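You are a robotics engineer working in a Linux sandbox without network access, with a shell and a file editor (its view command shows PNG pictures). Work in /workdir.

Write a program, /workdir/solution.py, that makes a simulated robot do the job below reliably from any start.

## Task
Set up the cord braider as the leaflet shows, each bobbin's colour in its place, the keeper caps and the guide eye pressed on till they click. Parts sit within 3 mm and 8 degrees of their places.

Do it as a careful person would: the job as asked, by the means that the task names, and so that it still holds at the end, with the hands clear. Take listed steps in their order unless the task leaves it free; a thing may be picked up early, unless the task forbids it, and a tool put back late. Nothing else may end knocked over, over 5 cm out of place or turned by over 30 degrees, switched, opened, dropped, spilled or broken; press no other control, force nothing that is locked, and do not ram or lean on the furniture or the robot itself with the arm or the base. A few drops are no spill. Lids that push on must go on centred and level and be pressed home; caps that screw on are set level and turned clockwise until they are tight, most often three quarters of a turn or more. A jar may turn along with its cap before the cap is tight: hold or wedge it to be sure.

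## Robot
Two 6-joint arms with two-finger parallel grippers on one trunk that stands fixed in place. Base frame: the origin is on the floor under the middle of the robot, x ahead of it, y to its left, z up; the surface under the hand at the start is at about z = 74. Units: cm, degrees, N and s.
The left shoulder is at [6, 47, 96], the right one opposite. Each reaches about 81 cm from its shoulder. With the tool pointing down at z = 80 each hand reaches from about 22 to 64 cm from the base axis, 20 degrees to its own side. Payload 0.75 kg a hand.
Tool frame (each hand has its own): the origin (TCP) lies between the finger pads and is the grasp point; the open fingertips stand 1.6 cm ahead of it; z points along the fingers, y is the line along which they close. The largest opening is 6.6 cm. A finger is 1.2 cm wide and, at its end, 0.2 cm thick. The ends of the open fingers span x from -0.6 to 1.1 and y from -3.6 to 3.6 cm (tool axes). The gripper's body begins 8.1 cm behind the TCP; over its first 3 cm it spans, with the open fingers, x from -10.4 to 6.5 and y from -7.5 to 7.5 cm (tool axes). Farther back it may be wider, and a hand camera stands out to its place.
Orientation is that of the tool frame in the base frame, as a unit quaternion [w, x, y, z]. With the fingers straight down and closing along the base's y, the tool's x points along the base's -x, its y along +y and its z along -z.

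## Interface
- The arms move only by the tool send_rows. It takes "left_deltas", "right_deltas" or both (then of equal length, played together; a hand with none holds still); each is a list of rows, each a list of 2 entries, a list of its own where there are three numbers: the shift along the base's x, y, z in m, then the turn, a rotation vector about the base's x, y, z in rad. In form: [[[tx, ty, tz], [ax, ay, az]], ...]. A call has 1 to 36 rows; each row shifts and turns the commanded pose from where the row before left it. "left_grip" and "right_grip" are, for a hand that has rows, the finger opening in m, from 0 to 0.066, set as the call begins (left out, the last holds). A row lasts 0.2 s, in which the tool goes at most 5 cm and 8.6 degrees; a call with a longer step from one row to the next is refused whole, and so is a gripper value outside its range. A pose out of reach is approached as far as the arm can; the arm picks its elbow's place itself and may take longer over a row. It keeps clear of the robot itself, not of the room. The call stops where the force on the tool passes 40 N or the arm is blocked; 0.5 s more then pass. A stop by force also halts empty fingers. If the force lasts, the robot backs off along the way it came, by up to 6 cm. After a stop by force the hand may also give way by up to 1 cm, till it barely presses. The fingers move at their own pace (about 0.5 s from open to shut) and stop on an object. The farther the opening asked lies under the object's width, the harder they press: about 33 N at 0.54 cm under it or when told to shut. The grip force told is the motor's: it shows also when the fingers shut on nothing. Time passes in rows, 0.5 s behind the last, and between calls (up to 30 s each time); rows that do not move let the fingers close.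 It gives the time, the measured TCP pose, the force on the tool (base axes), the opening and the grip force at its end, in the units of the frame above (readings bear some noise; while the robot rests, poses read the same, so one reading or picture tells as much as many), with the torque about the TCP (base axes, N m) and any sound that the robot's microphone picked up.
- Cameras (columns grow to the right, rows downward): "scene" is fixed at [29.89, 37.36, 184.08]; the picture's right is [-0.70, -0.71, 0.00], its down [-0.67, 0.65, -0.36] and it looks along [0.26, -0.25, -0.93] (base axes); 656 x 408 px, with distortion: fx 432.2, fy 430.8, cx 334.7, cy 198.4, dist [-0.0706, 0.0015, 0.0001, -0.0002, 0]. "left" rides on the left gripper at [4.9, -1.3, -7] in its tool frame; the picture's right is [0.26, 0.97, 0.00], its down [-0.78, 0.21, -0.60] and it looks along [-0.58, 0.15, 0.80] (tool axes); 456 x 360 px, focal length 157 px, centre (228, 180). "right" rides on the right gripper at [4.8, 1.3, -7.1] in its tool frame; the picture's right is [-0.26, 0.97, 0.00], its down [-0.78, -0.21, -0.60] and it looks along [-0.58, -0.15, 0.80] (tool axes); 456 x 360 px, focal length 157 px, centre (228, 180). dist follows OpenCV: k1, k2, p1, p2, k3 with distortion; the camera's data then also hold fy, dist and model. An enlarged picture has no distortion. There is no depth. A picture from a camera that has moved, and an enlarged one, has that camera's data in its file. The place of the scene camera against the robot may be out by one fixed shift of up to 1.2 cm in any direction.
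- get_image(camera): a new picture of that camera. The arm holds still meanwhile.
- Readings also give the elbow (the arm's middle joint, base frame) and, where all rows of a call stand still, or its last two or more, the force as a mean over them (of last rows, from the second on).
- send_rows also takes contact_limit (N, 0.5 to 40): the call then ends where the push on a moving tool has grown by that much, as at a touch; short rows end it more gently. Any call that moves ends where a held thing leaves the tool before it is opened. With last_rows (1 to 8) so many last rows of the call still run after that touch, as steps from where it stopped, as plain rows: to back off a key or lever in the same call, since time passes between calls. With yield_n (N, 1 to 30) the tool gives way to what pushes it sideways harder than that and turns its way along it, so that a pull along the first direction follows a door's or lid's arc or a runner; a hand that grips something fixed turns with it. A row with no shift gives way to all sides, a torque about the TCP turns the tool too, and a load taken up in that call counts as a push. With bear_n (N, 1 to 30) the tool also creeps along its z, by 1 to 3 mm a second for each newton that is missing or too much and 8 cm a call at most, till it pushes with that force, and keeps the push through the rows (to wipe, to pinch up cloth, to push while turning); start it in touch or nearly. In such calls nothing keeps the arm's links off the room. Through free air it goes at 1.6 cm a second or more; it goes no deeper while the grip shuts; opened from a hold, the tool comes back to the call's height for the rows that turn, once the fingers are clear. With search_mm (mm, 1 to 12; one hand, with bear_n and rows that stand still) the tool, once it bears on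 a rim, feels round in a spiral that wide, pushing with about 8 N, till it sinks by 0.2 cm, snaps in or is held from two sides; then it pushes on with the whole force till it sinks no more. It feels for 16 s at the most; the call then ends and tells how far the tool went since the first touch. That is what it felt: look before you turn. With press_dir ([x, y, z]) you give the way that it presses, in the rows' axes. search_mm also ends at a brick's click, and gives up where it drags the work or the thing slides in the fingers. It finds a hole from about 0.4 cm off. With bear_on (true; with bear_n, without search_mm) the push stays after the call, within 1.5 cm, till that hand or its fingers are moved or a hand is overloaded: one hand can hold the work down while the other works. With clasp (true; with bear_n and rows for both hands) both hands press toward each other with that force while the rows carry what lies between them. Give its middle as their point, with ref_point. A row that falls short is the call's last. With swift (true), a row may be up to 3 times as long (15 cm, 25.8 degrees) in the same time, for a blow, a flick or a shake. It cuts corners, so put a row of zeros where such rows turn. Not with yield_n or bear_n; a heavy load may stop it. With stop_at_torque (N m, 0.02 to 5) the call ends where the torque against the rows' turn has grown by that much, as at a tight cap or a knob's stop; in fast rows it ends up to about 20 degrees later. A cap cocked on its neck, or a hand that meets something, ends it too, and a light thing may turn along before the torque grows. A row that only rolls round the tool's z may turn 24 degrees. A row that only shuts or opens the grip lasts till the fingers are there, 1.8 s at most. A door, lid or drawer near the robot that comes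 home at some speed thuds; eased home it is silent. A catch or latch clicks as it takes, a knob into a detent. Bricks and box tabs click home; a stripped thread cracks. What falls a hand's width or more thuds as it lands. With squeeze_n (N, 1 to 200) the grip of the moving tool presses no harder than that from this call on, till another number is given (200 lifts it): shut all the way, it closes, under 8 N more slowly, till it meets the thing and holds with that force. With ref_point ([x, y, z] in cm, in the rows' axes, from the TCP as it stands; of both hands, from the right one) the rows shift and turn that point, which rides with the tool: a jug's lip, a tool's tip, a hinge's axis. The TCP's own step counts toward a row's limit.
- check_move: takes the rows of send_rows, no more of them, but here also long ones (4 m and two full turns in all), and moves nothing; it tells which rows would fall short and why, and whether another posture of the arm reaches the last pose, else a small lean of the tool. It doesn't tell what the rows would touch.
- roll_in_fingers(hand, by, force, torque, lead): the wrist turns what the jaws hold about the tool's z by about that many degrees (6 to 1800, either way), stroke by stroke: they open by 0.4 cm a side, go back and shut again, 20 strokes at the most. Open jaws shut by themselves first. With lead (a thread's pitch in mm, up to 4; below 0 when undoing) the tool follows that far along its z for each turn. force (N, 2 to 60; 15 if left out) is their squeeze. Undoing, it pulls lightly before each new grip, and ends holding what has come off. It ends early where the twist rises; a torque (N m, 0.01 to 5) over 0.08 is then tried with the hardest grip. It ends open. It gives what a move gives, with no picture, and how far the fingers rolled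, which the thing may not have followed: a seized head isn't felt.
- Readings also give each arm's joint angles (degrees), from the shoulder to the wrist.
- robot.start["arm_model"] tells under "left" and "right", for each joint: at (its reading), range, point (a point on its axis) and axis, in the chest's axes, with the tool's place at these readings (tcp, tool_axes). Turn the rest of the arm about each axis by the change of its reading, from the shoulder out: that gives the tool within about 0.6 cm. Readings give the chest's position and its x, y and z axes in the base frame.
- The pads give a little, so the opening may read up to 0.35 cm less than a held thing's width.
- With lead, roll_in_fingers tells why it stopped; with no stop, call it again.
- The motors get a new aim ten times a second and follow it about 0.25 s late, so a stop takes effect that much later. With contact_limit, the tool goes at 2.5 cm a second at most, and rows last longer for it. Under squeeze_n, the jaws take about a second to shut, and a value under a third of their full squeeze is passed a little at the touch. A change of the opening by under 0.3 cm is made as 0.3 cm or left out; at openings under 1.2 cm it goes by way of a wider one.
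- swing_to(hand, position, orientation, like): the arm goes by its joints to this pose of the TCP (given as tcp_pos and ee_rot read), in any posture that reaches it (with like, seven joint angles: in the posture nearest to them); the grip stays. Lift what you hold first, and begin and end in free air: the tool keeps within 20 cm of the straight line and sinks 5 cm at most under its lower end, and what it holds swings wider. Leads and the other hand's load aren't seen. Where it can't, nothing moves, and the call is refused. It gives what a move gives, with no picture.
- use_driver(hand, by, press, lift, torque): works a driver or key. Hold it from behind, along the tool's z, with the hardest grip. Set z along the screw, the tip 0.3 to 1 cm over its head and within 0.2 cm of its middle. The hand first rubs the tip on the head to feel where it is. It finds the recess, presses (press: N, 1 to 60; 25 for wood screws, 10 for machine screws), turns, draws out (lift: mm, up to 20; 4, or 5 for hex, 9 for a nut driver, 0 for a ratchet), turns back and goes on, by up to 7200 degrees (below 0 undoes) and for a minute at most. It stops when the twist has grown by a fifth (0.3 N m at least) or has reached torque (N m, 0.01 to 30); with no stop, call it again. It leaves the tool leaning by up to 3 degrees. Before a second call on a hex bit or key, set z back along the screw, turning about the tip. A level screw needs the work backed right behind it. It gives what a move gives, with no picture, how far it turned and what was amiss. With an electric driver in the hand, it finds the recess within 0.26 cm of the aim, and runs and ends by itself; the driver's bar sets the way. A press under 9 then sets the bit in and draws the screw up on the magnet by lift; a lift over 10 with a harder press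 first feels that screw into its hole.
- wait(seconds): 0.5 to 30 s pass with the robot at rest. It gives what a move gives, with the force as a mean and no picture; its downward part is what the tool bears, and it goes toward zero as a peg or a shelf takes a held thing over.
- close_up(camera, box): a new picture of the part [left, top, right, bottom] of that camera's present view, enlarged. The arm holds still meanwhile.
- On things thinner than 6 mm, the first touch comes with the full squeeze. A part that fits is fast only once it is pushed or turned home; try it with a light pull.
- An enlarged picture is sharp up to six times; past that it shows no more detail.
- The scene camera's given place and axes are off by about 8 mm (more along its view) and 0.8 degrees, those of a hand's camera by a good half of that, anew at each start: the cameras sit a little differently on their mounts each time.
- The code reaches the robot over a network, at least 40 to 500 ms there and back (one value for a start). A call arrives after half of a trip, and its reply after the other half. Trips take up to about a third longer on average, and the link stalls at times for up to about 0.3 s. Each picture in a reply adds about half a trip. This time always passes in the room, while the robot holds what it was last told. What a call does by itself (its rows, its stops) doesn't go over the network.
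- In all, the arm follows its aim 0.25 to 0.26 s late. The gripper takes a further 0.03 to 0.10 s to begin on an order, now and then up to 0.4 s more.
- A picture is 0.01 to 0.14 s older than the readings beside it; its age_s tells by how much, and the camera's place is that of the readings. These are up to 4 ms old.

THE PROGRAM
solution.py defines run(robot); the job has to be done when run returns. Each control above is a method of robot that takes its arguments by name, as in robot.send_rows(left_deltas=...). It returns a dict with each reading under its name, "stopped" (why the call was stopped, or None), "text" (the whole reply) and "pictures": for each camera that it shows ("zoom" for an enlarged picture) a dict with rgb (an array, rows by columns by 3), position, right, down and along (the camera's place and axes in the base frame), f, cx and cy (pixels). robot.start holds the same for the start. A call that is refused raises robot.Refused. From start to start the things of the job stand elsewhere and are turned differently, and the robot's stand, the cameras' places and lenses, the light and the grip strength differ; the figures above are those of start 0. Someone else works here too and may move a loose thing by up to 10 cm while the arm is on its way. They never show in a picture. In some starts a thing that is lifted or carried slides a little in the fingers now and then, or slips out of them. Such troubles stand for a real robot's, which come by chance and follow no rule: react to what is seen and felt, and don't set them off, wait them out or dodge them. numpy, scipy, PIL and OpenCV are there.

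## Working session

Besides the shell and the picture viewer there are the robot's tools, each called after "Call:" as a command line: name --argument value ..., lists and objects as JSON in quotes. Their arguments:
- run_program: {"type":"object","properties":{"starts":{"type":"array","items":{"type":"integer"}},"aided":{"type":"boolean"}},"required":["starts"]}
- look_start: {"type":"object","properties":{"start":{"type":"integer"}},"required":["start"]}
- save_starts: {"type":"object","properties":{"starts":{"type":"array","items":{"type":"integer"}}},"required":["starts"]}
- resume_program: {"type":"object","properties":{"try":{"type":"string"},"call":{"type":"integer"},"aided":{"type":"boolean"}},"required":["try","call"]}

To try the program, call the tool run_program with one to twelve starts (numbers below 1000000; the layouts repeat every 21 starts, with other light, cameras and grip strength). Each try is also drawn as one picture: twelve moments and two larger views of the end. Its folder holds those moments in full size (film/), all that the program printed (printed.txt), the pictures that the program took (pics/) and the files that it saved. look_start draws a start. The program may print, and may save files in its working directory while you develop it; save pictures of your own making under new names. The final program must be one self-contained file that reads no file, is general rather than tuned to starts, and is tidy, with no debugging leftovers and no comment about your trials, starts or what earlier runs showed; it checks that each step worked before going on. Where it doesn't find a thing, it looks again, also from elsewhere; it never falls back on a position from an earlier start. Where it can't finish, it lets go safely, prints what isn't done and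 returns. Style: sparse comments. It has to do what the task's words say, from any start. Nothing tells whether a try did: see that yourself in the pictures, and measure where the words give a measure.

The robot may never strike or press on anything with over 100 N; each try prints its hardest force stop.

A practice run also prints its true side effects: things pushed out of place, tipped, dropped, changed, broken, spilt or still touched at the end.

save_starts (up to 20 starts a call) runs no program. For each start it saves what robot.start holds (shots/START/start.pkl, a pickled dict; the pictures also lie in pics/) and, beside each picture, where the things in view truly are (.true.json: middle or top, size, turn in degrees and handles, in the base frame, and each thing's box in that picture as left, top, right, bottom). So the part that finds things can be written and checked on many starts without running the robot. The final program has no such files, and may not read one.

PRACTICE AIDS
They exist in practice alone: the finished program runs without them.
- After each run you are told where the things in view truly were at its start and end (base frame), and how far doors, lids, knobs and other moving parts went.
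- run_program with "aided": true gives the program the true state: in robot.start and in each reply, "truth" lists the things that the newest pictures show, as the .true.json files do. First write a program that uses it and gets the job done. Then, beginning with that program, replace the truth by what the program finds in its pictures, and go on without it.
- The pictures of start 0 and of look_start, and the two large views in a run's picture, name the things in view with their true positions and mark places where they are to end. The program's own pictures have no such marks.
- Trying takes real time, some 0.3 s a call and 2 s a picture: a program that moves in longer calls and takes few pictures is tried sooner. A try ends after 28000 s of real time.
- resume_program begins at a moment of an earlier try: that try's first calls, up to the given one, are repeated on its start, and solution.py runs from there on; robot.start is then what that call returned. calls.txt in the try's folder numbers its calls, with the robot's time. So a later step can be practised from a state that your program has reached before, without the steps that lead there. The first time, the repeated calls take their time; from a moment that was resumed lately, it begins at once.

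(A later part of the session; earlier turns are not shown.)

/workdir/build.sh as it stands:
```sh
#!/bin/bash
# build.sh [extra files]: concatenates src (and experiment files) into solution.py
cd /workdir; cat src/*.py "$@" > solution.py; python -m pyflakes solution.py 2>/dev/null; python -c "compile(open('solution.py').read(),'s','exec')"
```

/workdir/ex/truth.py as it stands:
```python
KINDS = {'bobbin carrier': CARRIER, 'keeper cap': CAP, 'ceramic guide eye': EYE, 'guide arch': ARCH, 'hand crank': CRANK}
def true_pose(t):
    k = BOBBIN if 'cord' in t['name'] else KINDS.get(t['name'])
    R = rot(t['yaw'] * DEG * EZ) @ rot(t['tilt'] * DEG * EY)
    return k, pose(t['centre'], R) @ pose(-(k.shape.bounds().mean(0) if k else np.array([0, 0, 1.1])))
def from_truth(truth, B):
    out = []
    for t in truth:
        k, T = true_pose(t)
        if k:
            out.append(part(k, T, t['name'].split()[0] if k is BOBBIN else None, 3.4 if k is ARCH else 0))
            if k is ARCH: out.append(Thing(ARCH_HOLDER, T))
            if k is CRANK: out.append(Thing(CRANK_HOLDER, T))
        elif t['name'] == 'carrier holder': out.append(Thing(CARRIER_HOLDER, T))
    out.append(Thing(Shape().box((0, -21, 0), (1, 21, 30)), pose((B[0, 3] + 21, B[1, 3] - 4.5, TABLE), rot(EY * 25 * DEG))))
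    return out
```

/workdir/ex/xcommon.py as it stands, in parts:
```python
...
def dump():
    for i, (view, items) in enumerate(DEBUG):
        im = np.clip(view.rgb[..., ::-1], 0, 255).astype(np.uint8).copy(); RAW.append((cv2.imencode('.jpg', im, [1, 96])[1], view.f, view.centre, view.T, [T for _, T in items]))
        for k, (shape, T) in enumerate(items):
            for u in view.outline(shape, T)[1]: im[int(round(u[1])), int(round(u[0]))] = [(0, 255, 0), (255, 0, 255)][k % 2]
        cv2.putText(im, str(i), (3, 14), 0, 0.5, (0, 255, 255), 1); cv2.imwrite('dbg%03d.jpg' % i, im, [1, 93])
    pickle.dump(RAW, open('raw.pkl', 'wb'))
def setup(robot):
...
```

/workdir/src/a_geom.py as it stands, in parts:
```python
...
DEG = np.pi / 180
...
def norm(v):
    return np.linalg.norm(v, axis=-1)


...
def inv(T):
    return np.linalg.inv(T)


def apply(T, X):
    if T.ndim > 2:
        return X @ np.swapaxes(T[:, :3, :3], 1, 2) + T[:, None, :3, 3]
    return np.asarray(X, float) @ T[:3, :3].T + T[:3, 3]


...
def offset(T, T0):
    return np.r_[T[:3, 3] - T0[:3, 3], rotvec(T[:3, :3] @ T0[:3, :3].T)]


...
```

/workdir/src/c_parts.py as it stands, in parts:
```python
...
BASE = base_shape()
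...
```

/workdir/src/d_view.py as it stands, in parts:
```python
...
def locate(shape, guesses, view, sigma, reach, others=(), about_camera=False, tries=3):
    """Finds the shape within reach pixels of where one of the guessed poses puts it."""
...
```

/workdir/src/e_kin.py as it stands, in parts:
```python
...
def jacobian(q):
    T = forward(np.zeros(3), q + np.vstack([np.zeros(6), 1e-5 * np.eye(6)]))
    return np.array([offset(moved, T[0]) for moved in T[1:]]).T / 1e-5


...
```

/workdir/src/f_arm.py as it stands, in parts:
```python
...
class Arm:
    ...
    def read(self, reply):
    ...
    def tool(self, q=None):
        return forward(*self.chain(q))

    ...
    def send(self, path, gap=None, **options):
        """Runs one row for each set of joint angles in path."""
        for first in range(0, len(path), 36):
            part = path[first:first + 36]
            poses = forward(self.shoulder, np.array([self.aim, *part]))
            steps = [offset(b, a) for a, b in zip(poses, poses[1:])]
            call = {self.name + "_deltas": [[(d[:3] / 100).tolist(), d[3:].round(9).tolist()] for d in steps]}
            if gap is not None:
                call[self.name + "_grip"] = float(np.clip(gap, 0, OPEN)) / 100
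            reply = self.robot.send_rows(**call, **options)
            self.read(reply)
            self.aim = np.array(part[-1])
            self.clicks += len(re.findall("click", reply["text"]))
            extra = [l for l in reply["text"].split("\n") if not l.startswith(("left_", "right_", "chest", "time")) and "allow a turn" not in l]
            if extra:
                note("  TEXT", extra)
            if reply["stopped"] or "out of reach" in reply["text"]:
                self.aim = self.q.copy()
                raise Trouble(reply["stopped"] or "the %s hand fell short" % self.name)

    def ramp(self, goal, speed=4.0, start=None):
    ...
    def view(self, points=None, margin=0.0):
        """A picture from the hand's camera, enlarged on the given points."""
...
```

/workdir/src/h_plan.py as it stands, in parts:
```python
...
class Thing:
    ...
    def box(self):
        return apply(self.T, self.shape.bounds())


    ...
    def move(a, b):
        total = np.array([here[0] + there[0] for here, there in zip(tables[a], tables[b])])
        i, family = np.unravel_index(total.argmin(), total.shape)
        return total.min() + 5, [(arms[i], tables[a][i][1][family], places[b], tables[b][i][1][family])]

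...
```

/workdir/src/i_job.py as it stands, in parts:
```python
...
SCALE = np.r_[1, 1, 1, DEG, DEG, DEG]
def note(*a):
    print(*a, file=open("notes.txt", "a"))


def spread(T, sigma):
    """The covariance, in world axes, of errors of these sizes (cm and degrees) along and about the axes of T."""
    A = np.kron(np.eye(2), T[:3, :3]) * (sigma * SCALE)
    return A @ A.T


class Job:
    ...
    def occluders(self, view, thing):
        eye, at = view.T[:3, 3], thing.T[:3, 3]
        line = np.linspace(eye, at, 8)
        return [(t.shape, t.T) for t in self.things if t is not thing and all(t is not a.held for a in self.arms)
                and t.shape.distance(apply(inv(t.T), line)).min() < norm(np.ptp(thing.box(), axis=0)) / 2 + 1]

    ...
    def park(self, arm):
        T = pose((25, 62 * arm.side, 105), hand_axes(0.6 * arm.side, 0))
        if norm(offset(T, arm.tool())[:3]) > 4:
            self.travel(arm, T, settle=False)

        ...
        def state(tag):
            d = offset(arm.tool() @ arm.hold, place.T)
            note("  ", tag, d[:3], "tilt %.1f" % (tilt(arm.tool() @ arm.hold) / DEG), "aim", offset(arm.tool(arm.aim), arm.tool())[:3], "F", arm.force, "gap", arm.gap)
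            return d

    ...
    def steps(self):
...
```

```bash
cd /workdir; ls runs/014_start15 | head -30; grep -n -A40 "cap" runs/014_start15/notes.txt | grep -v " go " | tail -120 | cut -c1-200
```

```text
calls.txt
dbg000.jpg
dbg001.jpg
dbg002.jpg
dbg003.jpg
dbg004.jpg
dbg005.jpg
dbg006.jpg
dbg007.jpg
dbg008.jpg
dbg009.jpg
dbg010.jpg
dbg011.jpg
dbg012.jpg
dbg013.jpg
dbg014.jpg
dbg015.jpg
dbg016.jpg
dbg017.jpg
dbg018.jpg
dbg019.jpg
dbg020.jpg
dbg021.jpg
dbg022.jpg
dbg023.jpg
dbg024.jpg
dbg025.jpg
dbg026.jpg
dbg027.jpg
dbg028.jpg
190:right cap [ 39.7  -24.2   73.95] -> [26. -6. 74.] lean 0 t 499.7
191- sight #50 0.98 195 [-0.8  -0.2  -0.01  0.04 -0.14 -0.  ]
193- sight #51 0.96 196 [ 0.03  0.05  0.02 -0.04 -0.1  -0.01]
197- at grasp [-0.02 -0.   -0.04  0.05  0.09 -0.13]
198- gap 1.72 1.9
199- held #52 0.96 161 [-0.02 -0.02  0.04  0.17  0.01  0.  ] gap 1.72
200- held #53 0.93 163 [ 0.01  0.    0.23  0.16 -0.38 -0.  ] gap 1.72
201- held #54 0.93 162 [-0.01 -0.    0.01  0.    0.02 -0.  ] gap 1.72
202-   creep [0.09 0.12 1.42] tilt 0.4 aim [-0.28 -0.16 -0.8 ] F [-0.42 -2.04  1.28] gap 1.72
203-   creep [0.   0.04 0.54] tilt 0.1 aim [-0.33 -0.27 -0.85] F [-0.19 -1.14  1.57] gap 1.72
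204-   enter [0.02 0.09 0.03] tilt 0.2 aim [-0.32 -0.46 -1.28] F [-1.42 -2.86 10.43] gap 1.72
205-   home [0.02 0.09 0.03] tilt 0.2 aim [-0.32 -0.46 -1.38] F [-2.64 -5.24 11.84] gap 1.72
206-   relaxed [0.02 0.09 0.04] tilt 0.2 aim [-0.31 -0.44 -0.59] F [0.55 0.9  2.74] gap 1.72
207- sight #55 0.97 196 [0.01 0.06 0.05 0.2  0.04 0.04]
208:left cap [26.01 -5.94 74.05] -> [52.23 11.26 85.4 ] lean 8 t 399.9
209- sight #56 0.99 195 [-0.1   0.15 -0.32 -0.15 -0.55 -0.04]
211- sight #57 0.97 205 [ 0.06  0.07 -0.    0.03  0.01  0.05]
214- at grasp [ 0.07  0.02  0.04 -0.2  -0.17  0.17]
215- gap 1.83 1.9
216- held #58 0.92 176 [-0.03  0.01 -0.02  0.1  -0.04 -0.05] gap 1.83
217- base 0.94 615 [ 0.01 -0.07  0.09 -0.01 -0.07 -0.18]
218- held #59 0.91 174 [-0.01  0.    0.03  0.04  0.11 -0.04] gap 1.83
219- base 0.95 602 [ 0.    0.02 -0.01  0.01  0.09  0.05]
220- held #60 0.87 174 [ 0.01 -0.   -0.   -0.03  0.21 -0.02] gap 1.83
221-   creep [-0.27 -0.03  2.46] tilt 0.2 aim [ 0.28  0.3  -1.06] F [-3.47  2.66  0.16] gap 1.83
222-   creep [ 0.1  -0.15  1.89] tilt 0.6 aim [-0.    0.52 -1.52] F [ 1.23 -1.74  1.88] gap 1.83
223-   enter [ 0.07 -0.01  0.44] tilt 0.4 aim [-0.04  0.47 -1.58] F [ 1.59 -1.16  2.41] gap 1.83
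224-   home [ 0.15 -0.02  0.1 ] tilt 0.8 aim [-0.13  0.48 -1.95] F [ 5.1  -4.35  9.4 ] gap 1.83
225-   press -1.0 [ 0.25 -0.09  0.12] tilt 1.3 aim [-0.23  0.55 -2.46] F [ 3.58 -3.58 11.82] gap 1.83
226-   press -1.5 [ 0.34 -0.16  0.14] tilt 1.7 aim [-0.31  0.61 -2.99] F [-0.21 -0.12 13.16] gap 1.83
227-  TEXT ['heard: snap']
228-   press -2.0 [ 0.46 -0.23 -0.04] tilt 2.1 aim [-0.43  0.68 -3.3 ] F [ 1.69 -2.34 14.95] gap 1.83
229-   press -2.6 [ 0.69 -0.41 -0.  ] tilt 3.0 aim [-0.65  0.85 -3.94] F [ 1.8  -2.11 18.41] gap 1.83
230-   press -3.2 [ 0.82 -0.52  0.  ] tilt 3.7 aim [-0.76  0.96 -4.54] F [ 2.61 -2.45 21.4 ] gap 1.83
231-   press -4.0 [ 1.02 -0.66 -0.  ] tilt 4.6 aim [-0.96  1.08 -5.34] F [ 2.36 -1.82 26.78] gap 1.83
232-   press -5.0 [ 1.18 -0.77 -0.17] tilt 5.2 aim [-1.11  1.19 -6.17] F [-2.08  0.99 28.55] gap 1.83
233-   relaxed [-0.24  0.22 -0.25] tilt 0.3 aim [ 0.24  0.25 -0.79] F [-7.68  5.46 -2.01] gap 1.83
234- sight #61 0.94 195 [ 0.04 -0.02  0.09 -0.11 -0.03  0.1 ]
235-cost 9.6
236:right cap [ 51.2  -28.7   73.95] -> [52.3   2.46 85.4 ] lean 32 t 553.0
237- sight #62 0.98 202 [-0.73 -0.1  -0.07  0.25 -0.08  0.03]
239- sight #63 0.96 184 [ 0.06  0.05 -0.   -0.26 -0.25 -0.  ]
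244- at grasp [ 0.01  0.01  0.05 -0.11  0.03  0.1 ]
245- gap 1.83 1.9
246- held #64 0.92 164 [-0.09 -0.01 -0.06  0.04  0.18 -0.03] gap 1.83
247- base 0.93 367 [-0.05  0.03  0.02 -0.03  0.14 -0.03]
248- held #65 0.87 163 [ 0.   -0.    0.01  0.    0.21  0.  ] gap 1.83
249- base 0.94 385 [ 0.01  0.   -0.01 -0.07  0.01 -0.04]
250- held #66 0.91 163 [ 0.    0.   -0.01  0.   -0.06  0.  ] gap 1.83
251-   creep [ 0.13 -0.05  2.62] tilt 0.5 aim [-0.26  0.16  0.06] F [ 9.39  9.15 -0.22] gap 1.83
252-   creep [0.1  0.05 2.29] tilt 0.7 aim [-0.41  0.05 -1.66] F [ 0.03 -0.07  1.04] gap 1.83
253-   enter [0.03 0.18 0.92] tilt 0.7 aim [-0.41 -0.12 -2.04] F [0.32 0.22 2.09] gap 1.83
254- base 0.94 356 [ 0.01 -0.    0.01 -0.07 -0.04 -0.01]
255- held #67 0.85 163 [-0.   -0.01  0.01  0.07  0.07 -0.04] gap 1.83
256-   creep [-0.07 -0.01  2.73] tilt 0.4 aim [ 0.03 -0.15 -1.46] F [-1.31 -1.98  0.44] gap 1.83
257-   creep [-0.04 -0.02  1.68] tilt 0.3 aim [-0.02 -0.25 -1.73] F [-1.68 -1.62  1.58] gap 1.83
258-   enter [-0.13 -0.05  0.23] tilt 0.2 aim [ 0.   -0.27 -1.92] F [0.6  1.28 1.93] gap 1.83
259-   home [0.1  0.12 0.15] tilt 1.1 aim [-0.21 -0.42 -2.54] F [2.04 2.31 7.01] gap 1.83
260-   bear 8 [0.14 0.18 0.15] tilt 1.4 aim [-0.25 -0.47 -2.54] F [2.54 2.86 9.28] gap 1.83
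261-   bear 14 [0.34 0.33 0.17] tilt 2.4 aim [-0.42 -0.59 -2.55] F [ 1.03  1.14 10.86] gap 1.83
262-   bear 20 [0.67 0.66 0.24] tilt 3.9 aim [-0.71 -0.89 -2.61] F [-0.16  0.26 15.21] gap 1.83
263-   bear 28 [1.08 1.05 0.15] tilt 5.8 aim [-1.07 -1.23 -2.5 ] F [-2.01 -1.8  20.89] gap 1.83
264-   relaxed [1.   0.98 0.16] tilt 5.3 aim [-0.99 -1.15 -1.72] F [-5.57 -5.19 19.29] gap 1.83
265- sight #68 0.89 178 [ 0.04  0.04  0.18 -0.42  0.2   0.  ]
266-cost 10.8
267:right cap [ 45.2  -31.9   73.95] -> [43.43 11.2  85.4 ] lean 36 t 683.6
268- sight #69 0.99 195 [-0.72 -0.15 -0.1  -0.27 -0.4   0.05]
270- sight #70 0.98 183 [ 0.04 -0.05  0.02  0.27  0.46  0.19]
272- at grasp [-0.05  0.02 -0.09 -0.18  0.19  0.26]
273- gap 1.76 1.9
274- held #71 0.93 152 [ 0.   -0.01 -0.07 -0.07  0.17  0.05] gap 1.76
275- base 0.92 345 [-0.01  0.04  0.05 -0.13  0.11 -0.09]
276- held #72 0.88 149 [-0.03 -0.    0.03 -0.03  0.06  0.02] gap 1.76
277- base 0.94 343 [-0.01  0.   -0.   -0.16  0.13  0.01]
278- held #73 0.88 148 [-0.   -0.01  0.01  0.2   0.03 -0.15] gap 1.76
279-   creep [-0.39 -0.03  1.68] tilt 0.6 aim [0.08 0.13 0.53] F [ 4.14  5.84 -1.21] gap 1.76
280-   creep [-0.27 -0.05  1.06] tilt 0.2 aim [ 0.49 -0.16 -0.22] F [4.71 7.77 0.01] gap 1.76
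281-   enter [0.07 0.2  1.12] tilt 1.2 aim [ 0.36 -0.27 -1.35] F [3.87 6.43 3.81] gap 1.76
282- base 0.94 324 [ 0.   -0.02 -0.01 -0.13  0.09  0.02]
283- held #74 0.89 149 [ 0.   -0.   -0.01  0.03 -0.1  -0.02] gap 1.76
284-   creep [-0.12 -0.25  1.32] tilt 0.5 aim [0.08 0.09 0.12] F [4.2  6.3  0.33] gap 1.76
285-   creep [-0.08 -0.07  1.37] tilt 0.0 aim [ 0.16  0.05 -0.06] F [2.88 5.3  0.68] gap 1.76
286-   enter [-0.1  -0.11  0.25] tilt 0.3 aim [ 0.1  -0.13 -1.21] F [0.31 1.98 2.19] gap 1.76
287-   home [0.06 0.09 0.19] tilt 1.2 aim [-0.04 -0.32 -1.84] F [0.98 2.   6.75] gap 1.76
288-   press -1.0 [0.11 0.21 0.2 ] tilt 1.7 aim [-0.1  -0.43 -2.35] F [1.27 2.68 9.54] gap 1.76
289-   press -1.5 [0.21 0.34 0.2 ] tilt 2.4 aim [-0.18 -0.54 -2.84] F [ 0.88  2.37 11.23] gap 1.76
290-   press -2.0 [0.32 0.45 0.19] tilt 2.9 aim [-0.28 -0.65 -3.34] F [ 1.09  2.01 12.82] gap 1.76
291-   press -2.6 [0.43 0.57 0.21] tilt 3.5 aim [-0.39 -0.76 -3.95] F [-1.26 -0.71 14.72] gap 1.76
292-   press -3.2 [0.53 0.71 0.23] tilt 4.1 aim [-0.48 -0.89 -4.56] F [-1.65 -1.49 16.38] gap 1.76
293-   press -4.0 [0.67 0.92 0.24] tilt 4.9 aim [-0.62 -1.09 -5.36] F [-0.95 -0.73 18.89] gap 1.76
294-   press -5.0 [0.85 1.13 0.22] tilt 6.0 aim [-0.78 -1.28 -6.33] F [-0.81 -0.8  22.89] gap 1.76
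295-   relaxed [-0.01 -0.06  0.29] tilt 0.6 aim [ 0.01 -0.17 -1.15] F [-4.76 -5.79  1.95] gap 1.76
296- sight #75 0.96 187 [ 0.01 -0.01  0.18  0.06 -0.22  0.02]
297-cost 6.8
298:right cap [ 46.2  -44.2   73.95] -> [43.5  2.4 85.4] lean 16 t 754.1
299- sight #76 0.93 196 [-0.65 -0.21  0.01 -0.23 -0.24  0.08]
301- sight #77 0.94 195 [ 0.05 -0.03 -0.03  0.1   0.19  0.17]
303- at grasp [-0.01 -0.05 -0.07 -0.06 -0.1  -0.43]
304- gap 1.79 1.9
305- held #78 0.91 159 [-0.04 -0.03  0.    0.6  -0.02 -0.22] gap 1.79
306- base 0.92 456 [ 0.    0.   -0.01 -0.04 -0.03 -0.02]
307- held #79 0.90 160 [ 0.01 -0.   -0.01  0.13  0.17 -0.03] gap 1.79
308- base 0.91 480 [ 0.01  0.02  0.03  0.03 -0.04 -0.01]
309- held #80 0.93 160 [ 0.01 -0.   -0.01  0.07  0.05 -0.02] gap 1.79
310-   creep [ 0.33 -0.08  2.45] tilt 0.5 aim [-0.19 -0.21 -1.11] F [2.5  3.7  1.16] gap 1.79
311-   creep [0.18 0.01 1.9 ] tilt 0.6 aim [-0.49  0.01 -1.39] F [2.25 2.15 1.22] gap 1.79
312-   enter [0.08 0.02 0.47] tilt 0.6 aim [-0.47 -0.01 -1.5 ] F [0.48 0.42 1.6 ] gap 1.79
313-   home [0.15 0.12 0.14] tilt 1.0 aim [-0.54 -0.11 -1.87] F [1.85 2.17 5.22] gap 1.79
314-   bear 8 [0.26 0.26 0.15] tilt 1.5 aim [-0.64 -0.23 -1.88] F [2.21 3.07 8.09] gap 1.79
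315-  TEXT ['heard: snap']
316-   bear 14 [0.36 0.43 0.06] tilt 2.3 aim [-0.73 -0.38 -1.79] F [ 1.82  2.6  11.62] gap 1.79
317-   bear 20 [0.63 0.85 0.06] tilt 3.8 aim [-0.97 -0.75 -1.78] F [ 0.85  0.73 15.7 ] gap 1.76
318-   bear 28 [0.95 1.16 0.01] tilt 5.3 aim [-1.25 -1.02 -1.74] F [-0.05 -0.97 23.49] gap 1.76
319-   relaxed [0.94 1.12 0.03] tilt 5.1 aim [-1.24 -0.97 -0.96] F [-3.95 -5.77 18.32] gap 1.76
320-  TEXT ['stops so far: 1, the hardest at 40 N', 'stopped in row 1 (right hand): the force on the tool passed its limit at 40 N (the readings are from after the stop); the commanded pose is now the
321-TROUBLE stopped in row 1 (right hand): the force on the tool passed its limit at 40 N (the readings are from after the stop); the commanded pose is now the measured one
322-
```

View /workdir/start0/pics/000_scene.png

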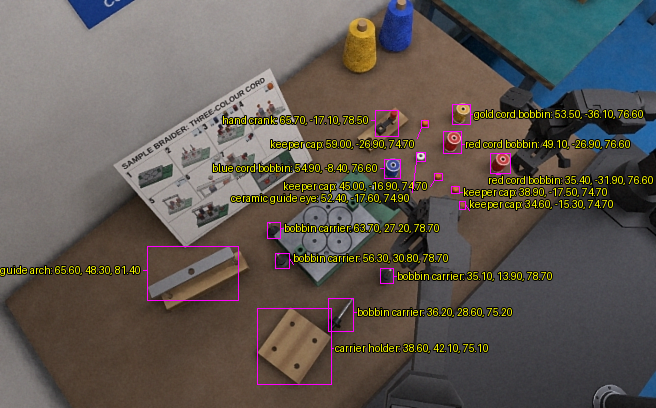

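```bash
cd /workdir; cat > ex/k1.py <<'E'
exec(open('/workdir/ex/dev.py').read())
L=pickle.load(open('runs/014_start15/log.pkl','rb'))
for q,aim,F,h in L:
    print(h,(q/DEG).round(2),((aim-q)/DEG).round(2),F)
rows=[];rhs=[]
for (q0,a0,F0,h0),(q,a,F,h) in zip(L,L[1:]):
    if h>h0: continue
    def W(q,a):
        J=jacobian(q); J[:3]/=100
        return (np.linalg.inv(J).T*(a-q))[:3]
    rows.append(W(q,a)-W(q0,a0)); rhs.append(-(F-F0))
A=np.vstack(rows); b=np.concatenate(rhs)
print(np.linalg.lstsq(A,b,rcond=None)[:2])
E
python ex/k1.py; ls runs/00*; head -c 1500 runs/014_start15/calls.txt
```

```text
-1 [-37.84  51.08  44.89   3.68  76.4    4.49] [ 0.3   2.33 -0.   -0.02  0.32  0.32] [ 3.58 -3.58 11.82]
-1.5 [-37.83  51.01  45.01   3.67  76.01   4.49] [ 0.29  2.61  0.44 -0.01 -0.07  0.33] [-0.21 -0.12 13.16]
-2 [-37.82  50.97  45.51   3.68  75.11   4.48] [ 0.29  2.88  0.46 -0.02  0.09  0.34] [ 1.69 -2.34 14.95]
-2.6 [-37.8   50.9   45.67   3.61  74.18   4.49] [0.27 3.25 0.88 0.05 0.14 0.33] [ 1.8  -2.11 18.41]
-3.2 [-37.81  50.52  46.5    3.59  72.97   4.49] [0.28 3.96 0.59 0.07 0.49 0.33] [ 2.61 -2.45 21.4 ]
-4 [-37.8   50.24  47.18   3.6   71.66   4.49] [0.26 4.71 0.54 0.06 0.69 0.34] [ 2.36 -1.82 26.78]
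-5 [-37.8   50.22  47.63   3.61  70.63   4.48] [0.26 5.38 0.78 0.05 0.39 0.35] [-2.08  0.99 28.55]
-1 [56.28 54.84 44.51  2.6  42.93 -6.7 ] [-0.13  2.28 -0.98 -0.11  1.41  0.05] [1.27 2.68 9.54]
-1.5 [56.27 54.74 45.01  2.71 41.83 -6.8 ] [-0.11  2.68 -1.12 -0.17  1.84  0.1 ] [ 0.88  2.37 11.23]
-2 [56.25 54.77 45.19  2.7  41.08 -6.88] [-0.1   2.98 -0.96 -0.13  1.93  0.13] [ 1.09  2.01 12.82]
-2.6 [56.25 54.82 45.3   2.69 40.38 -6.9 ] [-0.09  3.34 -0.71 -0.07  1.86  0.08] [-1.26 -0.71 14.72]
-3.2 [56.24 54.85 45.47  2.79 39.57 -6.99] [-0.08  3.74 -0.57 -0.12  1.92  0.1 ] [-1.65 -1.49 16.38]
-4 [56.24 54.99 45.58  2.82 38.49 -6.99] [-0.09  4.22 -0.32 -0.08  2.03  0.02] [-0.95 -0.73 18.89]
-5 [56.24 54.99 46.13  2.82 36.83 -7.  ] [-0.09  5.04 -0.53 -0.01  2.53 -0.09] [-0.81 -0.8  22.89]
(array([  18.964,   57.072,   19.739,   21.262, -121.68 ,   26.507]), array([70.547]))
runs/002_start0:
calls.txt
film.png
printed.txt
solution.py

runs/003_start7:
calls.txt
film.png
log.pkl
printed.txt
solution.py

runs/004_start28:
calls.txt
film.png
log.pkl
printed.txt
solution.py

runs/004_start7:
calls.txt
film.png
log.pkl
printed.txt
solution.py

runs/005_start3:
calls.txt
film
film.png
pics
printed.txt
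solution.py

runs/005_start7:
calls.txt
film
film.png
pics
printed.txt
solution.py

runs/006_start28:
calls.txt
film
film.png
log.pkl
pics
printed.txt
solution.py

runs/006_start3:
calls.txt
film
film.png
log.pkl
pics
printed.txt
solution.py

runs/007_start16:
calls.txt
film
film.png
log.pkl
pics
printed.txt
solution.py

runs/008_start3:
calls.txt
film
film.png
frame.pkl
hand120.pkl
hand30.pkl
hand75.pkl
log.pkl
pics
printed.txt
solution.py

runs/009_start12:
calls.txt
dbg000.png
dbg001.png
dbg002.png
dbg003.png
dbg004.png
dbg005.png
dbg006.png
dbg007.png
dbg008.png
dbg009.png
dbg010.png
dbg011.png
dbg012.png
film
film.png
frame.pkl
log.pkl
pics
printed.txt
raw000.png
raw001.png
raw002.png
raw003.png
raw004.png
raw005.png
raw006.png
raw007.png
raw008.png
raw009.png
raw010.png
raw011.png
raw012.png
solution.py
survey.png
1 4.0 s send_rows
2 7.7 s send_rows
3 7.8 s get_image
4 8.0 s close_up
5 8.6 s get_image
6 8.8 s close_up
7 9.0 s close_up
8 9.2 s close_up
9 9.4 s close_up
10 9.6 s close_up
11 9.8 s close_up
12 10.0 s close_up
13 12.9 s get_image
14 18.6 s send_rows
15 18.7 s close_up
16 19.4 s close_up
17 24.7 s send_rows
18 24.8 s close_up
19 30.0 s send_rows
20 30.2 s close_up
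21 35.4 s send_rows
22 42.4 s send_rows
23 42.5 s close_up
24 43.2 s close_up
25 48.0 s send_rows
26 48.2 s close_up
27 52.4 s send_rows
28 52.5 s close_up
29 57.4 s send_rows
30 61.2 s send_rows
31 66.6 s send_rows
32 66.7 s close_up
33 70.2 s send_rows
34 70.3 s close_up
35 73.3 s send_rows
36 74.7 s send_rows
37 75.9 s send_rows
38 77.5 s send_rows
39 79.8 s send_rows
40 79.9 s close_up
41 87.2 s send_rows
42 87.4 s close_up
43 87.6 s close_up
44 90.6 s send_rows
45 90.7 s close_up
46 91.0 s close_up
47 93.7 s send_rows
48 95.7 s send_rows
49 97.2 s send_rows
50 99.0 s send_rows
51 100.6 s send_rows
52 102.0 s send_rows
53 103.6 s send_rows
54 106.9 s send_rows
55 107.0 s close_up
56 110.1 s send_rows
57 116.6 s send_rows
58 116.7 s close_up
59 120.2 s send_rows
60 120.3 s close_up
61 123.0 s send_rows
62 124.7 s send_rows
63 127.1 s send_rows
64 127.2 s close_up
65 134.4 s send_rows
66 134.5 s close_up
67 134.7 s close_up
68 137.5 s send_rows
69 139.3 s send_rows
70 140.7 s send_rows
71 142.5 s send_rows
72 144.2 s send_rows
73 145.6 s send_rows
74 147.2 s send_rows
75 150.4 s send_rows
76 150.6 s close_up
77 1
```

```bash
cd /workdir; cat >> ex/xcommon.py <<'E'
import os
class Proxy:
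    def __init__(self, robot, n=0): self.r, self.n, self.start, self.Refused, self.last = robot, n, robot.start, robot.Refused, None
    def __getattr__(self, name):
        def call(**k):
            self.n += 1; self.last = getattr(self.r, name)(**k); return self.last
        return call
def _named(): return {k: v for k, v in globals().items() if isinstance(v, (Kind, Shape)) or (isinstance(v, type) and v.__module__ == __name__)} | {'S' + k: v.shape for k, v in globals().items() if isinstance(v, Kind)}
def checkpoint(job, extra=None):
    names = {id(v): k for k, v in _named().items()}; names[id(job.robot)] = 'robot'
    class P(pickle.Pickler):
        def persistent_id(self, o): return names.get(id(o))
    for l in [a.lens for a in job.arms] + [job.scene.lens]: l.rgb = l.tone = None
    with open('ck%d.pkl' % job.robot.n, 'wb') as f: P(f).dump((job, extra))
    note('CK', job.robot.n)
def restore(robot):
    if not os.path.exists('/workdir/ex/resume.txt'): return None
    tr, n = open('/workdir/ex/resume.txt').read().split(); robot.n = int(n); names = _named() | {'robot': robot}
    class U(pickle.Unpickler):
        def persistent_load(self, k): return names[k]
    return U(open('/workdir/runs/%s/ck%s.pkl' % (tr, n), 'rb')).load()
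E
cat > ex/x9.py <<'E'
LOG = []
STIFFNESS = np.array([43, 265, 227, 10.4, 37, 10.4])
def PRESS(job, arm, goal, state):
    arm.clicks = 0
    start, base, J = arm.tool(), arm.aim.copy(), jacobian(arm.q)
    give, fix = -J[2] / 100 / STIFFNESS, 0
    def true():
        B = job.base.T
        v = arm.view(apply(B, [(x, y, 0) for x in (-9, 9) for y in (-17, 11)]), 1)
        f = locate(BASE, B, v, spread(B, [1, 1, 1, 3, 3, 3]), 30, job.occluders(v, job.base), True)
        T = B @ inv(f.T) @ arm.tool(); note('      true-read', offset(T, arm.tool()) / SCALE, '%.2f' % f.share); return T
    true()
    for force in np.arange(3, 34, 3):
        miss = offset(goal, arm.tool()); miss[2] = 0
        fix = fix + 0.5 * np.linalg.solve(J, miss)
        arm.send([base + force * give + fix] * 3); state('press %d' % force); r = job.robot.last
        LOG.append((arm.name, arm.q.copy(), arm.aim.copy(), r[arm.name + '_contact_force'], r[arm.name + '_ft_torque'], true() if force % 6 == 0 else None, arm.tool()))
        if arm.clicks or arm.force[2] > 32: break
    arm.send(arm.ramp(base, 1.0))
def run(robot):
    robot = Proxy(robot)
    try:
        got = restore(robot)
        if got: job, (steps, done) = got
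        else: job = setup(robot)[0]; steps, done = job.steps(), []
        for goals in steps:
            for goal in goals:
                if goal in done: continue
                checkpoint(job, (steps, done))
                free = [g for g in goals if g not in done]
                c = [(*job.route(t, goal, free), t) for t in job.things if t.kind is goal.kind and t.colour == goal.colour and t not in done]
                cost, route, t = min(c, key=lambda r: r[0]); note('cost %.1f' % cost)
                if np.isfinite(cost): job.move(t, route)
                done += [goal, t]
        for a in job.arms: job.park(a)
        job.scene.view(job.base.box(), 6)
    except Trouble as e: note('TROUBLE', e)
    finally:
        dump(); pickle.dump(LOG, open('log.pkl', 'wb'))
E
sed -i 's/re.findall("click", reply\["text"\])/re.findall("click|snap", reply["text"])/' src/f_arm.py
./build.sh ex/truth.py ex/xcommon.py ex/x9.py
```

```text
(no output)
```

Call:
run_program --starts '[15]' --aided true

```text
start 15: the program ran to its end; ended at 909 s after 480 calls; force stops 0; side effects: br eye is still touched; picture: runs/015_start15/film.png
truly, at the start (base frame, cm): bobbin carrier middle [62.9, 14.7, 78.7], turned 149.0 degrees; red cord bobbin middle [62.7, -9.8, 76.6], turned 74.0 degrees; bobbin carrier middle [71.6, 39.8, 78.7], turned -168.0 degrees; gold cord bobbin middle [32.8, -41.6, 76.6], turned -91.0 degrees; bobbin carrier middle [33.5, 26.9, 78.7], turned -55.0 degrees; red cord bobbin middle [37.0, 0.9, 76.6], turned 83.0 degrees; bobbin carrier middle [40.8, 47.1, 78.7], turned -95.0 degrees; blue cord bobbin middle [50.4, -20.0, 76.6], turned 155.0 degrees; guide arch middle [58.9, 36.9, 81.4], turned -87.0 degrees; hand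 crank middle [63.0, -23.9, 78.5], turned -89.0 degrees; keeper cap middle [51.2, -28.7, 74.7], turned -111.0 degrees; keeper cap middle [45.2, -31.9, 74.7], turned 60.0 degrees; keeper cap middle [39.7, -24.2, 74.7], turned 78.0 degrees; keeper cap middle [46.2, -44.2, 74.7], turned -117.0 degrees; ceramic guide eye middle [42.3, -17.3, 74.9], turned -159.0 degrees; crank holder middle [63.0, -22.8, 75.8], turned -89.0 degrees
truly, at the end (base frame, cm): bobbin carrier middle [44.5, 2.6, 81.8], turned 94.0 degrees; red cord bobbin middle [44.5, 11.4, 82.8], turned 79.0 degrees; bobbin carrier middle [44.5, 11.4, 81.8], turned 169.0 degrees; bobbin carrier middle [53.3, 11.4, 81.8], turned -66.0 degrees; red cord bobbin middle [53.3, 2.6, 82.8], turned 53.0 degrees; bobbin carrier middle [53.3, 2.6, 81.8], turned 174.0 degrees; blue cord bobbin middle [53.2, 11.4, 82.8], turned 90.0 degrees; guide arch middle [48.9, 7.0, 85.5], turned -90.0 degrees; hand crank middle [63.0, -23.9, 78.5], turned -89.0 degrees; keeper cap middle [53.3, 2.6, 86.2], turned -139.0 degrees; keeper cap middle [44.5, 11.4, 86.2], turned 174.0 degrees; keeper cap middle [53.3, 11.4, 86.2], turned 112.0 degrees; ceramic guide eye middle [49.2, 7.7, 94.6], turned -79.0 degrees; carrier holder middle [45.2, 34.0, 75.1], turned -90.0 degrees; leaflet middle [81.2, 12.3, 87.3], turned -91.0 degrees; arch holder middle [58.3, 36.9, 76.0], turned -87.0 degrees
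```

```bash
cd /workdir; awk '/^right cap|^left cap/{p=1} p' runs/015_start15/notes.txt | grep -v -E " go |^ base|^ held|creep" | cut -c1-170 | tail -110
```

```text
   home [0.04 0.18 0.  ] tilt 0.5 aim [ 0.15 -0.2  -1.06] F [-3.03 -3.66  7.83] gap 1.76
   relaxed [-0.    0.06  0.  ] tilt 0.1 aim [ 0.19 -0.08 -0.26] F [-0.62 -1.01  0.21] gap 1.76
 sight #55 0.95 195 [-0.06  0.02  0.07  0.17 -0.07 -0.05]
left cap [25.94 -5.98 74.07] -> [52.23 11.26 85.4 ] lean 8 t 431.7
 sight #56 1.00 196 [-0.11  0.17 -0.36 -0.2  -0.48 -0.02]
 sight #57 0.97 205 [ 0.05  0.03  0.   -0.07  0.12 -0.03]
 at grasp [ 0.08 -0.06  0.09 -0.08 -0.29 -0.06]
 gap 1.79 1.9
   enter [-0.06  0.15  0.14] tilt 0.2 aim [-0.06 -0.01 -1.05] F [ 5.   -3.93  1.3 ] gap 1.76
   home [0.1  0.01 0.1 ] tilt 0.8 aim [-0.21  0.12 -1.71] F [ 4.81 -3.92  6.95] gap 1.76
      true-read [-0.01 -0.04  0.    0.08 -0.04 -0.13] 0.94
   press 3 [0.02 0.08 0.12] tilt 0.6 aim [-0.4   0.09 -2.28] F [ 1.83 -1.33  7.98] gap 1.76
   press 6 [-0.05  0.13  0.14] tilt 0.3 aim [-0.57  0.06 -2.85] F [-3.5   2.77  7.85] gap 1.76
      true-read [-0.01 -0.06 -0.03  0.04  0.04 -0.14] 0.94
   press 9 [-0.02  0.11  0.13] tilt 0.3 aim [-0.8   0.08 -3.38] F [-1.14  1.48 11.41] gap 1.76
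   press 12 [-0.    0.09  0.12] tilt 0.2 aim [-1.05  0.11 -3.91] F [-1.08  1.9  15.03] gap 1.76
      true-read [-0.   -0.08 -0.04  0.03  0.04 -0.11] 0.95
   press 15 [-0.    0.09  0.12] tilt 0.5 aim [-1.29  0.13 -4.45] F [-1.1   2.24 17.7 ] gap 1.76
  TEXT ['heard: snap']
   press 18 [0.03 0.09 0.02] tilt 0.5 aim [-1.57  0.15 -4.89] F [ 5.19 -1.34 20.34] gap 1.76
      true-read [-0.02 -0.11 -0.04  0.03 -0.   -0.12] 0.94
   relaxed [-0.01  0.04  0.01] tilt 0.5 aim [-0.09  0.08 -0.83] F [ 0.7  -0.95  1.96] gap 1.76
 sight #60 0.96 196 [-0.   -0.04  0.09 -0.08 -0.07  0.16]
CK 329
cost 9.6
right cap [ 51.2  -28.7   73.95] -> [52.3   2.46 85.4 ] lean 32 t 577.8
 sight #61 0.97 202 [-0.73 -0.09 -0.06  0.17 -0.1   0.03]
 sight #62 0.96 185 [ 0.03  0.06 -0.01 -0.04 -0.05  0.03]
 at grasp [-0.03  0.05  0.04  0.03  0.22 -0.05]
 gap 1.83 1.9
   enter [-0.09 -0.12  0.21] tilt 0.2 aim [-0.24  0.05 -1.62] F [-4.16 -4.99  1.81] gap 1.83
   home [0.08 0.1  0.15] tilt 0.9 aim [-0.41 -0.15 -2.26] F [2.   2.08 5.95] gap 1.83
      true-read [-0.02 -0.06 -0.01  0.04 -0.23 -0.09] 0.94
   press 3 [-0.    0.01  0.14] tilt 1.0 aim [-0.64 -0.32 -3.07] F [6.19 6.28 9.6 ] gap 1.83
   press 6 [-0.16 -0.14  0.19] tilt 0.3 aim [-0.8  -0.41 -3.94] F [ 0.45 -0.38 10.14] gap 1.83
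      true-read [-0.03 -0.02 -0.01  0.06 -0.23 -0.1 ] 0.94
   press 9 [-0.15 -0.12  0.17] tilt 0.7 aim [-1.08 -0.59 -4.74] F [ 1.03 -0.47 13.05] gap 1.83
   press 12 [-0.16 -0.14  0.16] tilt 0.6 aim [-1.32 -0.77 -5.54] F [ 2.45  1.33 16.21] gap 1.83
      true-read [-0.01 -0.03 -0.    0.03 -0.25 -0.08] 0.94
   press 15 [-0.19 -0.17  0.16] tilt 0.8 aim [-1.53 -0.93 -6.35] F [-0.7  -2.2  18.33] gap 1.83
   press 18 [-0.19 -0.15  0.14] tilt 0.7 aim [-1.77 -1.12 -7.14] F [ 8.5   7.9  23.11] gap 1.83
      true-read [-0.02 -0.04 -0.    0.08 -0.25 -0.09] 0.94
   press 21 [-0.15 -0.15  0.13] tilt 0.5 aim [-2.04 -1.32 -7.92] F [ 8.92  8.36 26.01] gap 1.83
  TEXT ['heard: snap']
   press 24 [-0.41 -0.3  -0.23] tilt 1.2 aim [-2.09 -1.39 -8.35] F [ 4.66  3.12 27.7 ] gap 1.83
      true-read [-0.02 -0.06 -0.03  0.07 -0.22 -0.09] 0.94
   relaxed [-0.2  -0.13 -0.3 ] tilt 0.3 aim [-0.14  0.05 -1.02] F [-5.15 -5.76 -1.69] gap 1.83
 sight #66 0.93 149 [-0.02  0.01  0.08 -0.39  0.75 -0.01]
CK 369
cost 10.8
right cap [ 45.2  -31.9   73.95] -> [43.43 11.2  85.4 ] lean 36 t 700.7
 sight #67 0.97 199 [-0.7  -0.13 -0.06 -0.4  -0.51  0.07]
 sight #68 0.97 184 [ 0.01 -0.04  0.01  0.34  0.48  0.17]
 at grasp [ 0.05  0.11  0.01  0.39 -0.24  0.2 ]
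 gap 1.76 1.9
   enter [0.08 0.08 0.17] tilt 1.1 aim [-0.45 -0.16 -1.8 ] F [3.96 5.99 7.43] gap 1.76
   home [0.15 0.16 0.16] tilt 1.7 aim [-0.51 -0.25 -2.5 ] F [ 2.24  3.75 10.25] gap 1.76
      true-read [-0.02 -0.06 -0.02  0.2  -0.22  0.05] 0.93
   press 3 [ 0.01 -0.02  0.18] tilt 0.5 aim [-0.66 -0.49 -3.39] F [-2.   -2.63  9.55] gap 1.76
   press 6 [-0.06 -0.16  0.17] tilt 0.1 aim [-0.81 -0.69 -4.25] F [ 0.3   0.14 12.94] gap 1.76
      true-read [ 0.01 -0.04 -0.02  0.22 -0.18  0.04] 0.92
   press 9 [-0.04 -0.15  0.16] tilt 0.5 aim [-1.01 -1.   -5.11] F [-1.73 -2.54 15.1 ] gap 1.76
   press 12 [-0.05 -0.14  0.15] tilt 0.5 aim [-1.2  -1.29 -5.96] F [ 3.57  4.79 18.67] gap 1.76
      true-read [ 0.01 -0.05 -0.03  0.27 -0.19  0.03] 0.94
   press 15 [-0.09 -0.22  0.15] tilt 0.4 aim [-1.35 -1.51 -6.8 ] F [ 6.45  9.24 22.67] gap 1.76
   press 18 [-0.12 -0.27  0.1 ] tilt 0.6 aim [-1.5  -1.74 -7.6 ] F [ 2.84  3.5  24.42] gap 1.76
      true-read [ 0.01 -0.06 -0.03  0.25 -0.17  0.03] 0.92
   press 21 [-0.14 -0.3  -0.01] tilt 0.7 aim [-1.66 -1.96 -8.34] F [ 3.02  4.36 26.42] gap 1.76
   press 24 [-0.15 -0.32 -0.03] tilt 0.7 aim [-1.83 -2.2  -9.17] F [ 0.22  0.44 29.57] gap 1.76
      true-read [-0.   -0.06 -0.01  0.23 -0.2   0.03] 0.94
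   press 27 [-0.15 -0.33 -0.05] tilt 0.8 aim [-2.   -2.45 -9.99] F [ 2.65  4.07 33.03] gap 1.76
   relaxed [ 0.08  0.04 -0.12] tilt 0.8 aim [-0.44 -0.13 -1.42] F [-0.12 -0.99  5.72] gap 1.76
 sight #72 0.96 187 [ 0.04  0.03  0.07  0.06 -0.2   0.03]
CK 409
cost 6.8
right cap [ 46.2  -44.2   73.95] -> [43.5  2.4 85.4] lean 16 t 765.3
 sight #73 0.92 196 [-0.67 -0.2   0.03 -0.29 -0.28  0.08]
 sight #74 0.94 193 [ 0.05 -0.06 -0.09  0.47 -0.02  0.25]
 at grasp [ 0.08 -0.01  0.03  0.14 -0.18 -0.2 ]
 gap 1.79 1.9
   enter [-0.01 -0.    0.15] tilt 0.8 aim [-0.26 -0.   -0.81] F [3.53 4.44 4.91] gap 1.79
   home [0.06 0.08 0.13] tilt 1.4 aim [-0.32 -0.07 -1.49] F [4.04 5.14 9.26] gap 1.79
      true-read [ 0.04 -0.02  0.01  0.    0.04  0.12] 0.95
   press 3 [-0.01 -0.02  0.13] tilt 0.8 aim [-0.43 -0.26 -2.13] F [-0.35 -0.43  7.72] gap 1.79
   press 6 [-0.07 -0.1   0.14] tilt 0.2 aim [-0.53 -0.45 -2.75] F [-1.77 -2.98  9.98] gap 1.79
      true-read [0.04 0.   0.   0.01 0.06 0.06] 0.95
  TEXT ['heard: snap']
   press 9 [-0.   -0.05  0.04] tilt 0.2 aim [-0.7  -0.7  -3.29] F [ 2.    2.57 13.75] gap 1.79
   relaxed [-0.03 -0.07  0.05] tilt 0.4 aim [-0.24  0.05 -0.61] F [-0.67 -1.19  1.35] gap 1.79
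 sight #77 0.94 161 [-0.04 -0.04  0.09 -0.37  0.1  -0.04]
CK 438
cost 7.2
left arch [58.9  36.9  74.55] -> [47.87  6.83 78.7 ] lean 20 t 640.7
 sight #78 0.98 158 [-1.13 -0.06  0.45 -0.11  0.03 -0.02]
 sight #79 0.99 236 [ 0.62 -0.27 -0.19 -0.47 -2.15 -0.01]
 at grasp [-0.03  0.04  0.07  0.11  0.13  0.25]
 gap 2.77 2.8
   enter [-0.11  0.04  2.1 ] tilt 0.3 aim [ 0.03 -0.12 -0.8 ] F [-0.33  0.23 -4.62] gap 2.77
   home [ 0.03 -0.03  0.33] tilt 0.8 aim [-0.04 -0.09 -1.63] F [ 2.31 -1.64 -0.87] gap 2.77
   relaxed [-0.08  0.07  0.54] tilt 0.5 aim [ 0.02 -0.14 -1.04] F [-6.35  4.99 -5.64] gap 2.77
 sight #83 0.98 220 [ 0.07 -0.12 -0.17 -0.23 -0.45 -0.18]
CK 465
cost 10.5
right eye [ 42.3 -17.3  74. ] -> [47.87  6.83 91.6 ] lean 36 t 859.7
 sight #84 0.95 271 [-1.08 -0.12  0.1   0.87  1.1   0.01]
 sight #85 0.82 297 [ 0.02  0.   -0.08 -0.24  0.01  0.16]
 at grasp [-0.03  0.01 -0.05 -0.11 -0.08  0.2 ]
 gap 2.22 2.36
 sight #87 0.88 290 [-0.45 -0.51 -0.14 -0.59  1.11 -0.36]
TROUBLE no straight way for the right hand
```

```bash
cd /workdir; cat > ex/k2.py <<'E'
exec(open('/workdir/ex/dev.py').read())
L=pickle.load(open('runs/015_start15/log.pkl','rb'))
D=[];Tq=[];G=[];g=0;prev=None
for n,q,aim,F,M,tr,T in L:
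    J=jacobian(q); J[:3]/=100
    if prev is None or norm(q-prev)>0.1: g+=1
    prev=q
    D.append(aim-q); Tq.append(-J.T@np.r_[F,M]); G.append(g)
D,Tq,G=map(np.array,(D,Tq,G))
for d,t,g in zip(D,Tq,G): print(g,(d/DEG).round(2),t.round(2))
for j in range(6):
    A=np.c_[D[:,j],np.eye(5)[G][:,1:]]; x,res=np.linalg.lstsq(A,Tq[:,j],rcond=None)[:2]; print(j,x.round(2),np.sqrt(res/len(A)))
E
python ex/k2.py; grep -n "close_up\|get_image" runs/015_start15/calls.txt | wc -l; tail -12 runs/015_start15/notes.txt | cut -c1-150; ls -la --time-style=full-iso runs/015_start15 | grep -E "ck|solution|film.png" | awk '{print $7,$9}' | sort
```

```text
1 [-0.14  2.41 -0.48 -0.05  0.48  0.36] [-0.09  3.92  2.03 -0.16  0.11  0.02]
1 [-0.21  3.18 -0.92 -0.23  0.91  0.27] [ 0.04  4.13  1.36 -0.03 -0.73  0.09]
1 [-0.27  3.74 -1.03 -0.39  1.28  0.29] [-0.92  7.3   3.82 -0.5   0.12 -0.03]
1 [-0.34  3.86 -0.28 -0.57  0.92  0.28] [-1.1   8.77  4.66 -0.55  0.26 -0.  ]
1 [-0.52  4.27 -0.08 -0.39  1.    0.15] [-0.64 10.26  4.89 -0.39 -0.3   0.04]
1 [-0.67  4.65  0.01 -0.39  1.29  0.06] [-1.72 14.05  8.9  -0.83  1.96 -0.04]
2 [ 0.17  3.15 -1.6   0.46  2.52 -0.33] [-0.14  7.48  5.86  0.22  2.5   0.02]
2 [ 0.15  4.12 -2.14  0.77  3.1  -0.59] [ 0.35  6.86  4.31  0.27  1.41 -0.01]
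2 [ 0.32  4.18 -0.86  0.28  2.4  -0.02] [0.92 9.04 5.88 0.45 1.96 0.  ]
2 [ 0.37  4.81 -0.85  0.3   2.83  0.08] [ 1.31 10.57  6.17  0.55  1.67  0.02]
2 [ 0.38  5.24 -0.33  0.45  2.62 -0.  ] [ 0.96 12.11  6.58  0.56  1.37  0.03]
2 [ 0.41  5.88 -0.36  0.55  3.1  -0.11] [ 0.47 16.92 12.15  0.56  4.68 -0.02]
2 [ 0.4   6.55 -0.49  0.9   3.72 -0.4 ] [ 0.82 19.03 13.36  0.66  4.96 -0.03]
2 [ 0.43  7.18 -0.88  0.74  3.82 -0.37] [ 1.09 17.47  9.74  0.74  2.21  0.02]
3 [ 0.26  3.15 -1.23 -0.26  2.36  0.14] [-0.3   6.96  3.76 -0.13  0.9  -0.05]
3 [ 0.3   3.91 -1.45 -0.43  2.95  0.41] [0.64 9.38 5.69 0.02 1.81 0.01]
3 [ 0.25  4.1  -0.45 -0.16  2.65 -0.04] [-1.11 11.06  6.24 -0.36  1.66 -0.02]
3 [ 0.24  4.59 -0.12 -0.13  2.95 -0.13] [-0.31 14.71  9.84 -0.21  3.52  0.01]
3 [ 0.23  5.47 -0.6  -0.09  3.75 -0.18] [ 0.13 17.4  12.48 -0.17  4.92 -0.  ]
3 [ 0.22  6.16 -0.69 -0.05  4.14  0.11] [-0.38 17.69 11.35 -0.27  3.89 -0.03]
3 [ 0.25  6.79 -0.77 -0.2   4.51  0.25] [-0.7  19.04 12.34 -0.3   4.21  0.01]
3 [ 0.31  7.48 -0.77 -0.47  4.77  0.41] [-0.22 20.34 12.27 -0.21  3.64  0.01]
3 [ 0.29  8.16 -0.78 -0.34  5.04  0.53] [-0.17 24.2  15.09 -0.28  4.73  0.01]
4 [ 0.17  3.02 -2.3  -0.09  2.58  0.16] [-0.11  5.21  3.19 -0.09  0.73  0.04]
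4 [ 0.19  3.08 -1.28 -0.22  1.92  0.21] [ 0.13  5.88  2.77  0.03 -0.01  0.01]
4 [ 0.16  3.61 -1.44 -0.21  2.68  0.28] [-0.15  8.1   4.3  -0.2   0.52  0.01]
0 [163.52   0.28  -0.21  -1.01  -0.54] [0.356]
1 [190.28  -4.17  -4.63  -2.74  -4.35] [1.351]
2 [192.61   5.84  11.17  12.46   9.05] [2.534]
3 [15.3  -0.32  0.35 -0.15 -0.04] [0.165]
4 [68.71 -0.94 -1.02 -1.16 -2.46] [0.882]
5 [ 2.2   0.    0.01 -0.01  0.01] [0.027]
145
 sight #84 0.95 271 [-1.08 -0.12  0.1   0.87  1.1   0.01]
    go [-0.1   0.22 -0.01  0.09 -0.02  0.13]
 sight #85 0.82 297 [ 0.02  0.   -0.08 -0.24  0.01  0.16]
    go [ 0.04 -0.05 -0.19 -0.22  0.09 -0.12]
    go [ 0.03 -0.01  0.05  0.11  0.08 -0.2 ]
 at grasp [-0.03  0.01 -0.05 -0.11 -0.08  0.2 ]
 gap 2.22 2.36
 held #86 0.75 275 [-0.02  0.    0.06  0.45 -0.3  -0.3 ] gap 2.22
 base 0.92 191 [-0.04 -0.07 -0.03 -0.12  0.21 -0.  ]
 sight #87 0.88 290 [-0.45 -0.51 -0.14 -0.59  1.11 -0.36]
 held #88 0.70 265 [ 0.14  0.02  0.27 -0.46 -0.58  0.33] gap 2.22
TROUBLE no straight way for the right hand
00:00:00.000000000 film.png
19:06:37.979817066 solution.py
19:07:18.668214938 ck29.pkl
19:08:00.774540205 ck63.pkl
19:08:44.639081469 ck93.pkl
19:09:22.199865785 ck119.pkl
19:09:56.095472389 ck142.pkl
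19:11:06.268189280 ck193.pkl
19:11:47.804109859 ck219.pkl
19:12:30.593844695 ck243.pkl
19:13:15.231816432 ck270.pkl
19:14:40.264064252 ck329.pkl
19:15:46.489979790 ck369.pkl
19:16:52.630177057 ck409.pkl
19:17:37.339082296 ck438.pkl
19:18:29.186722550 ck465.pkl
```

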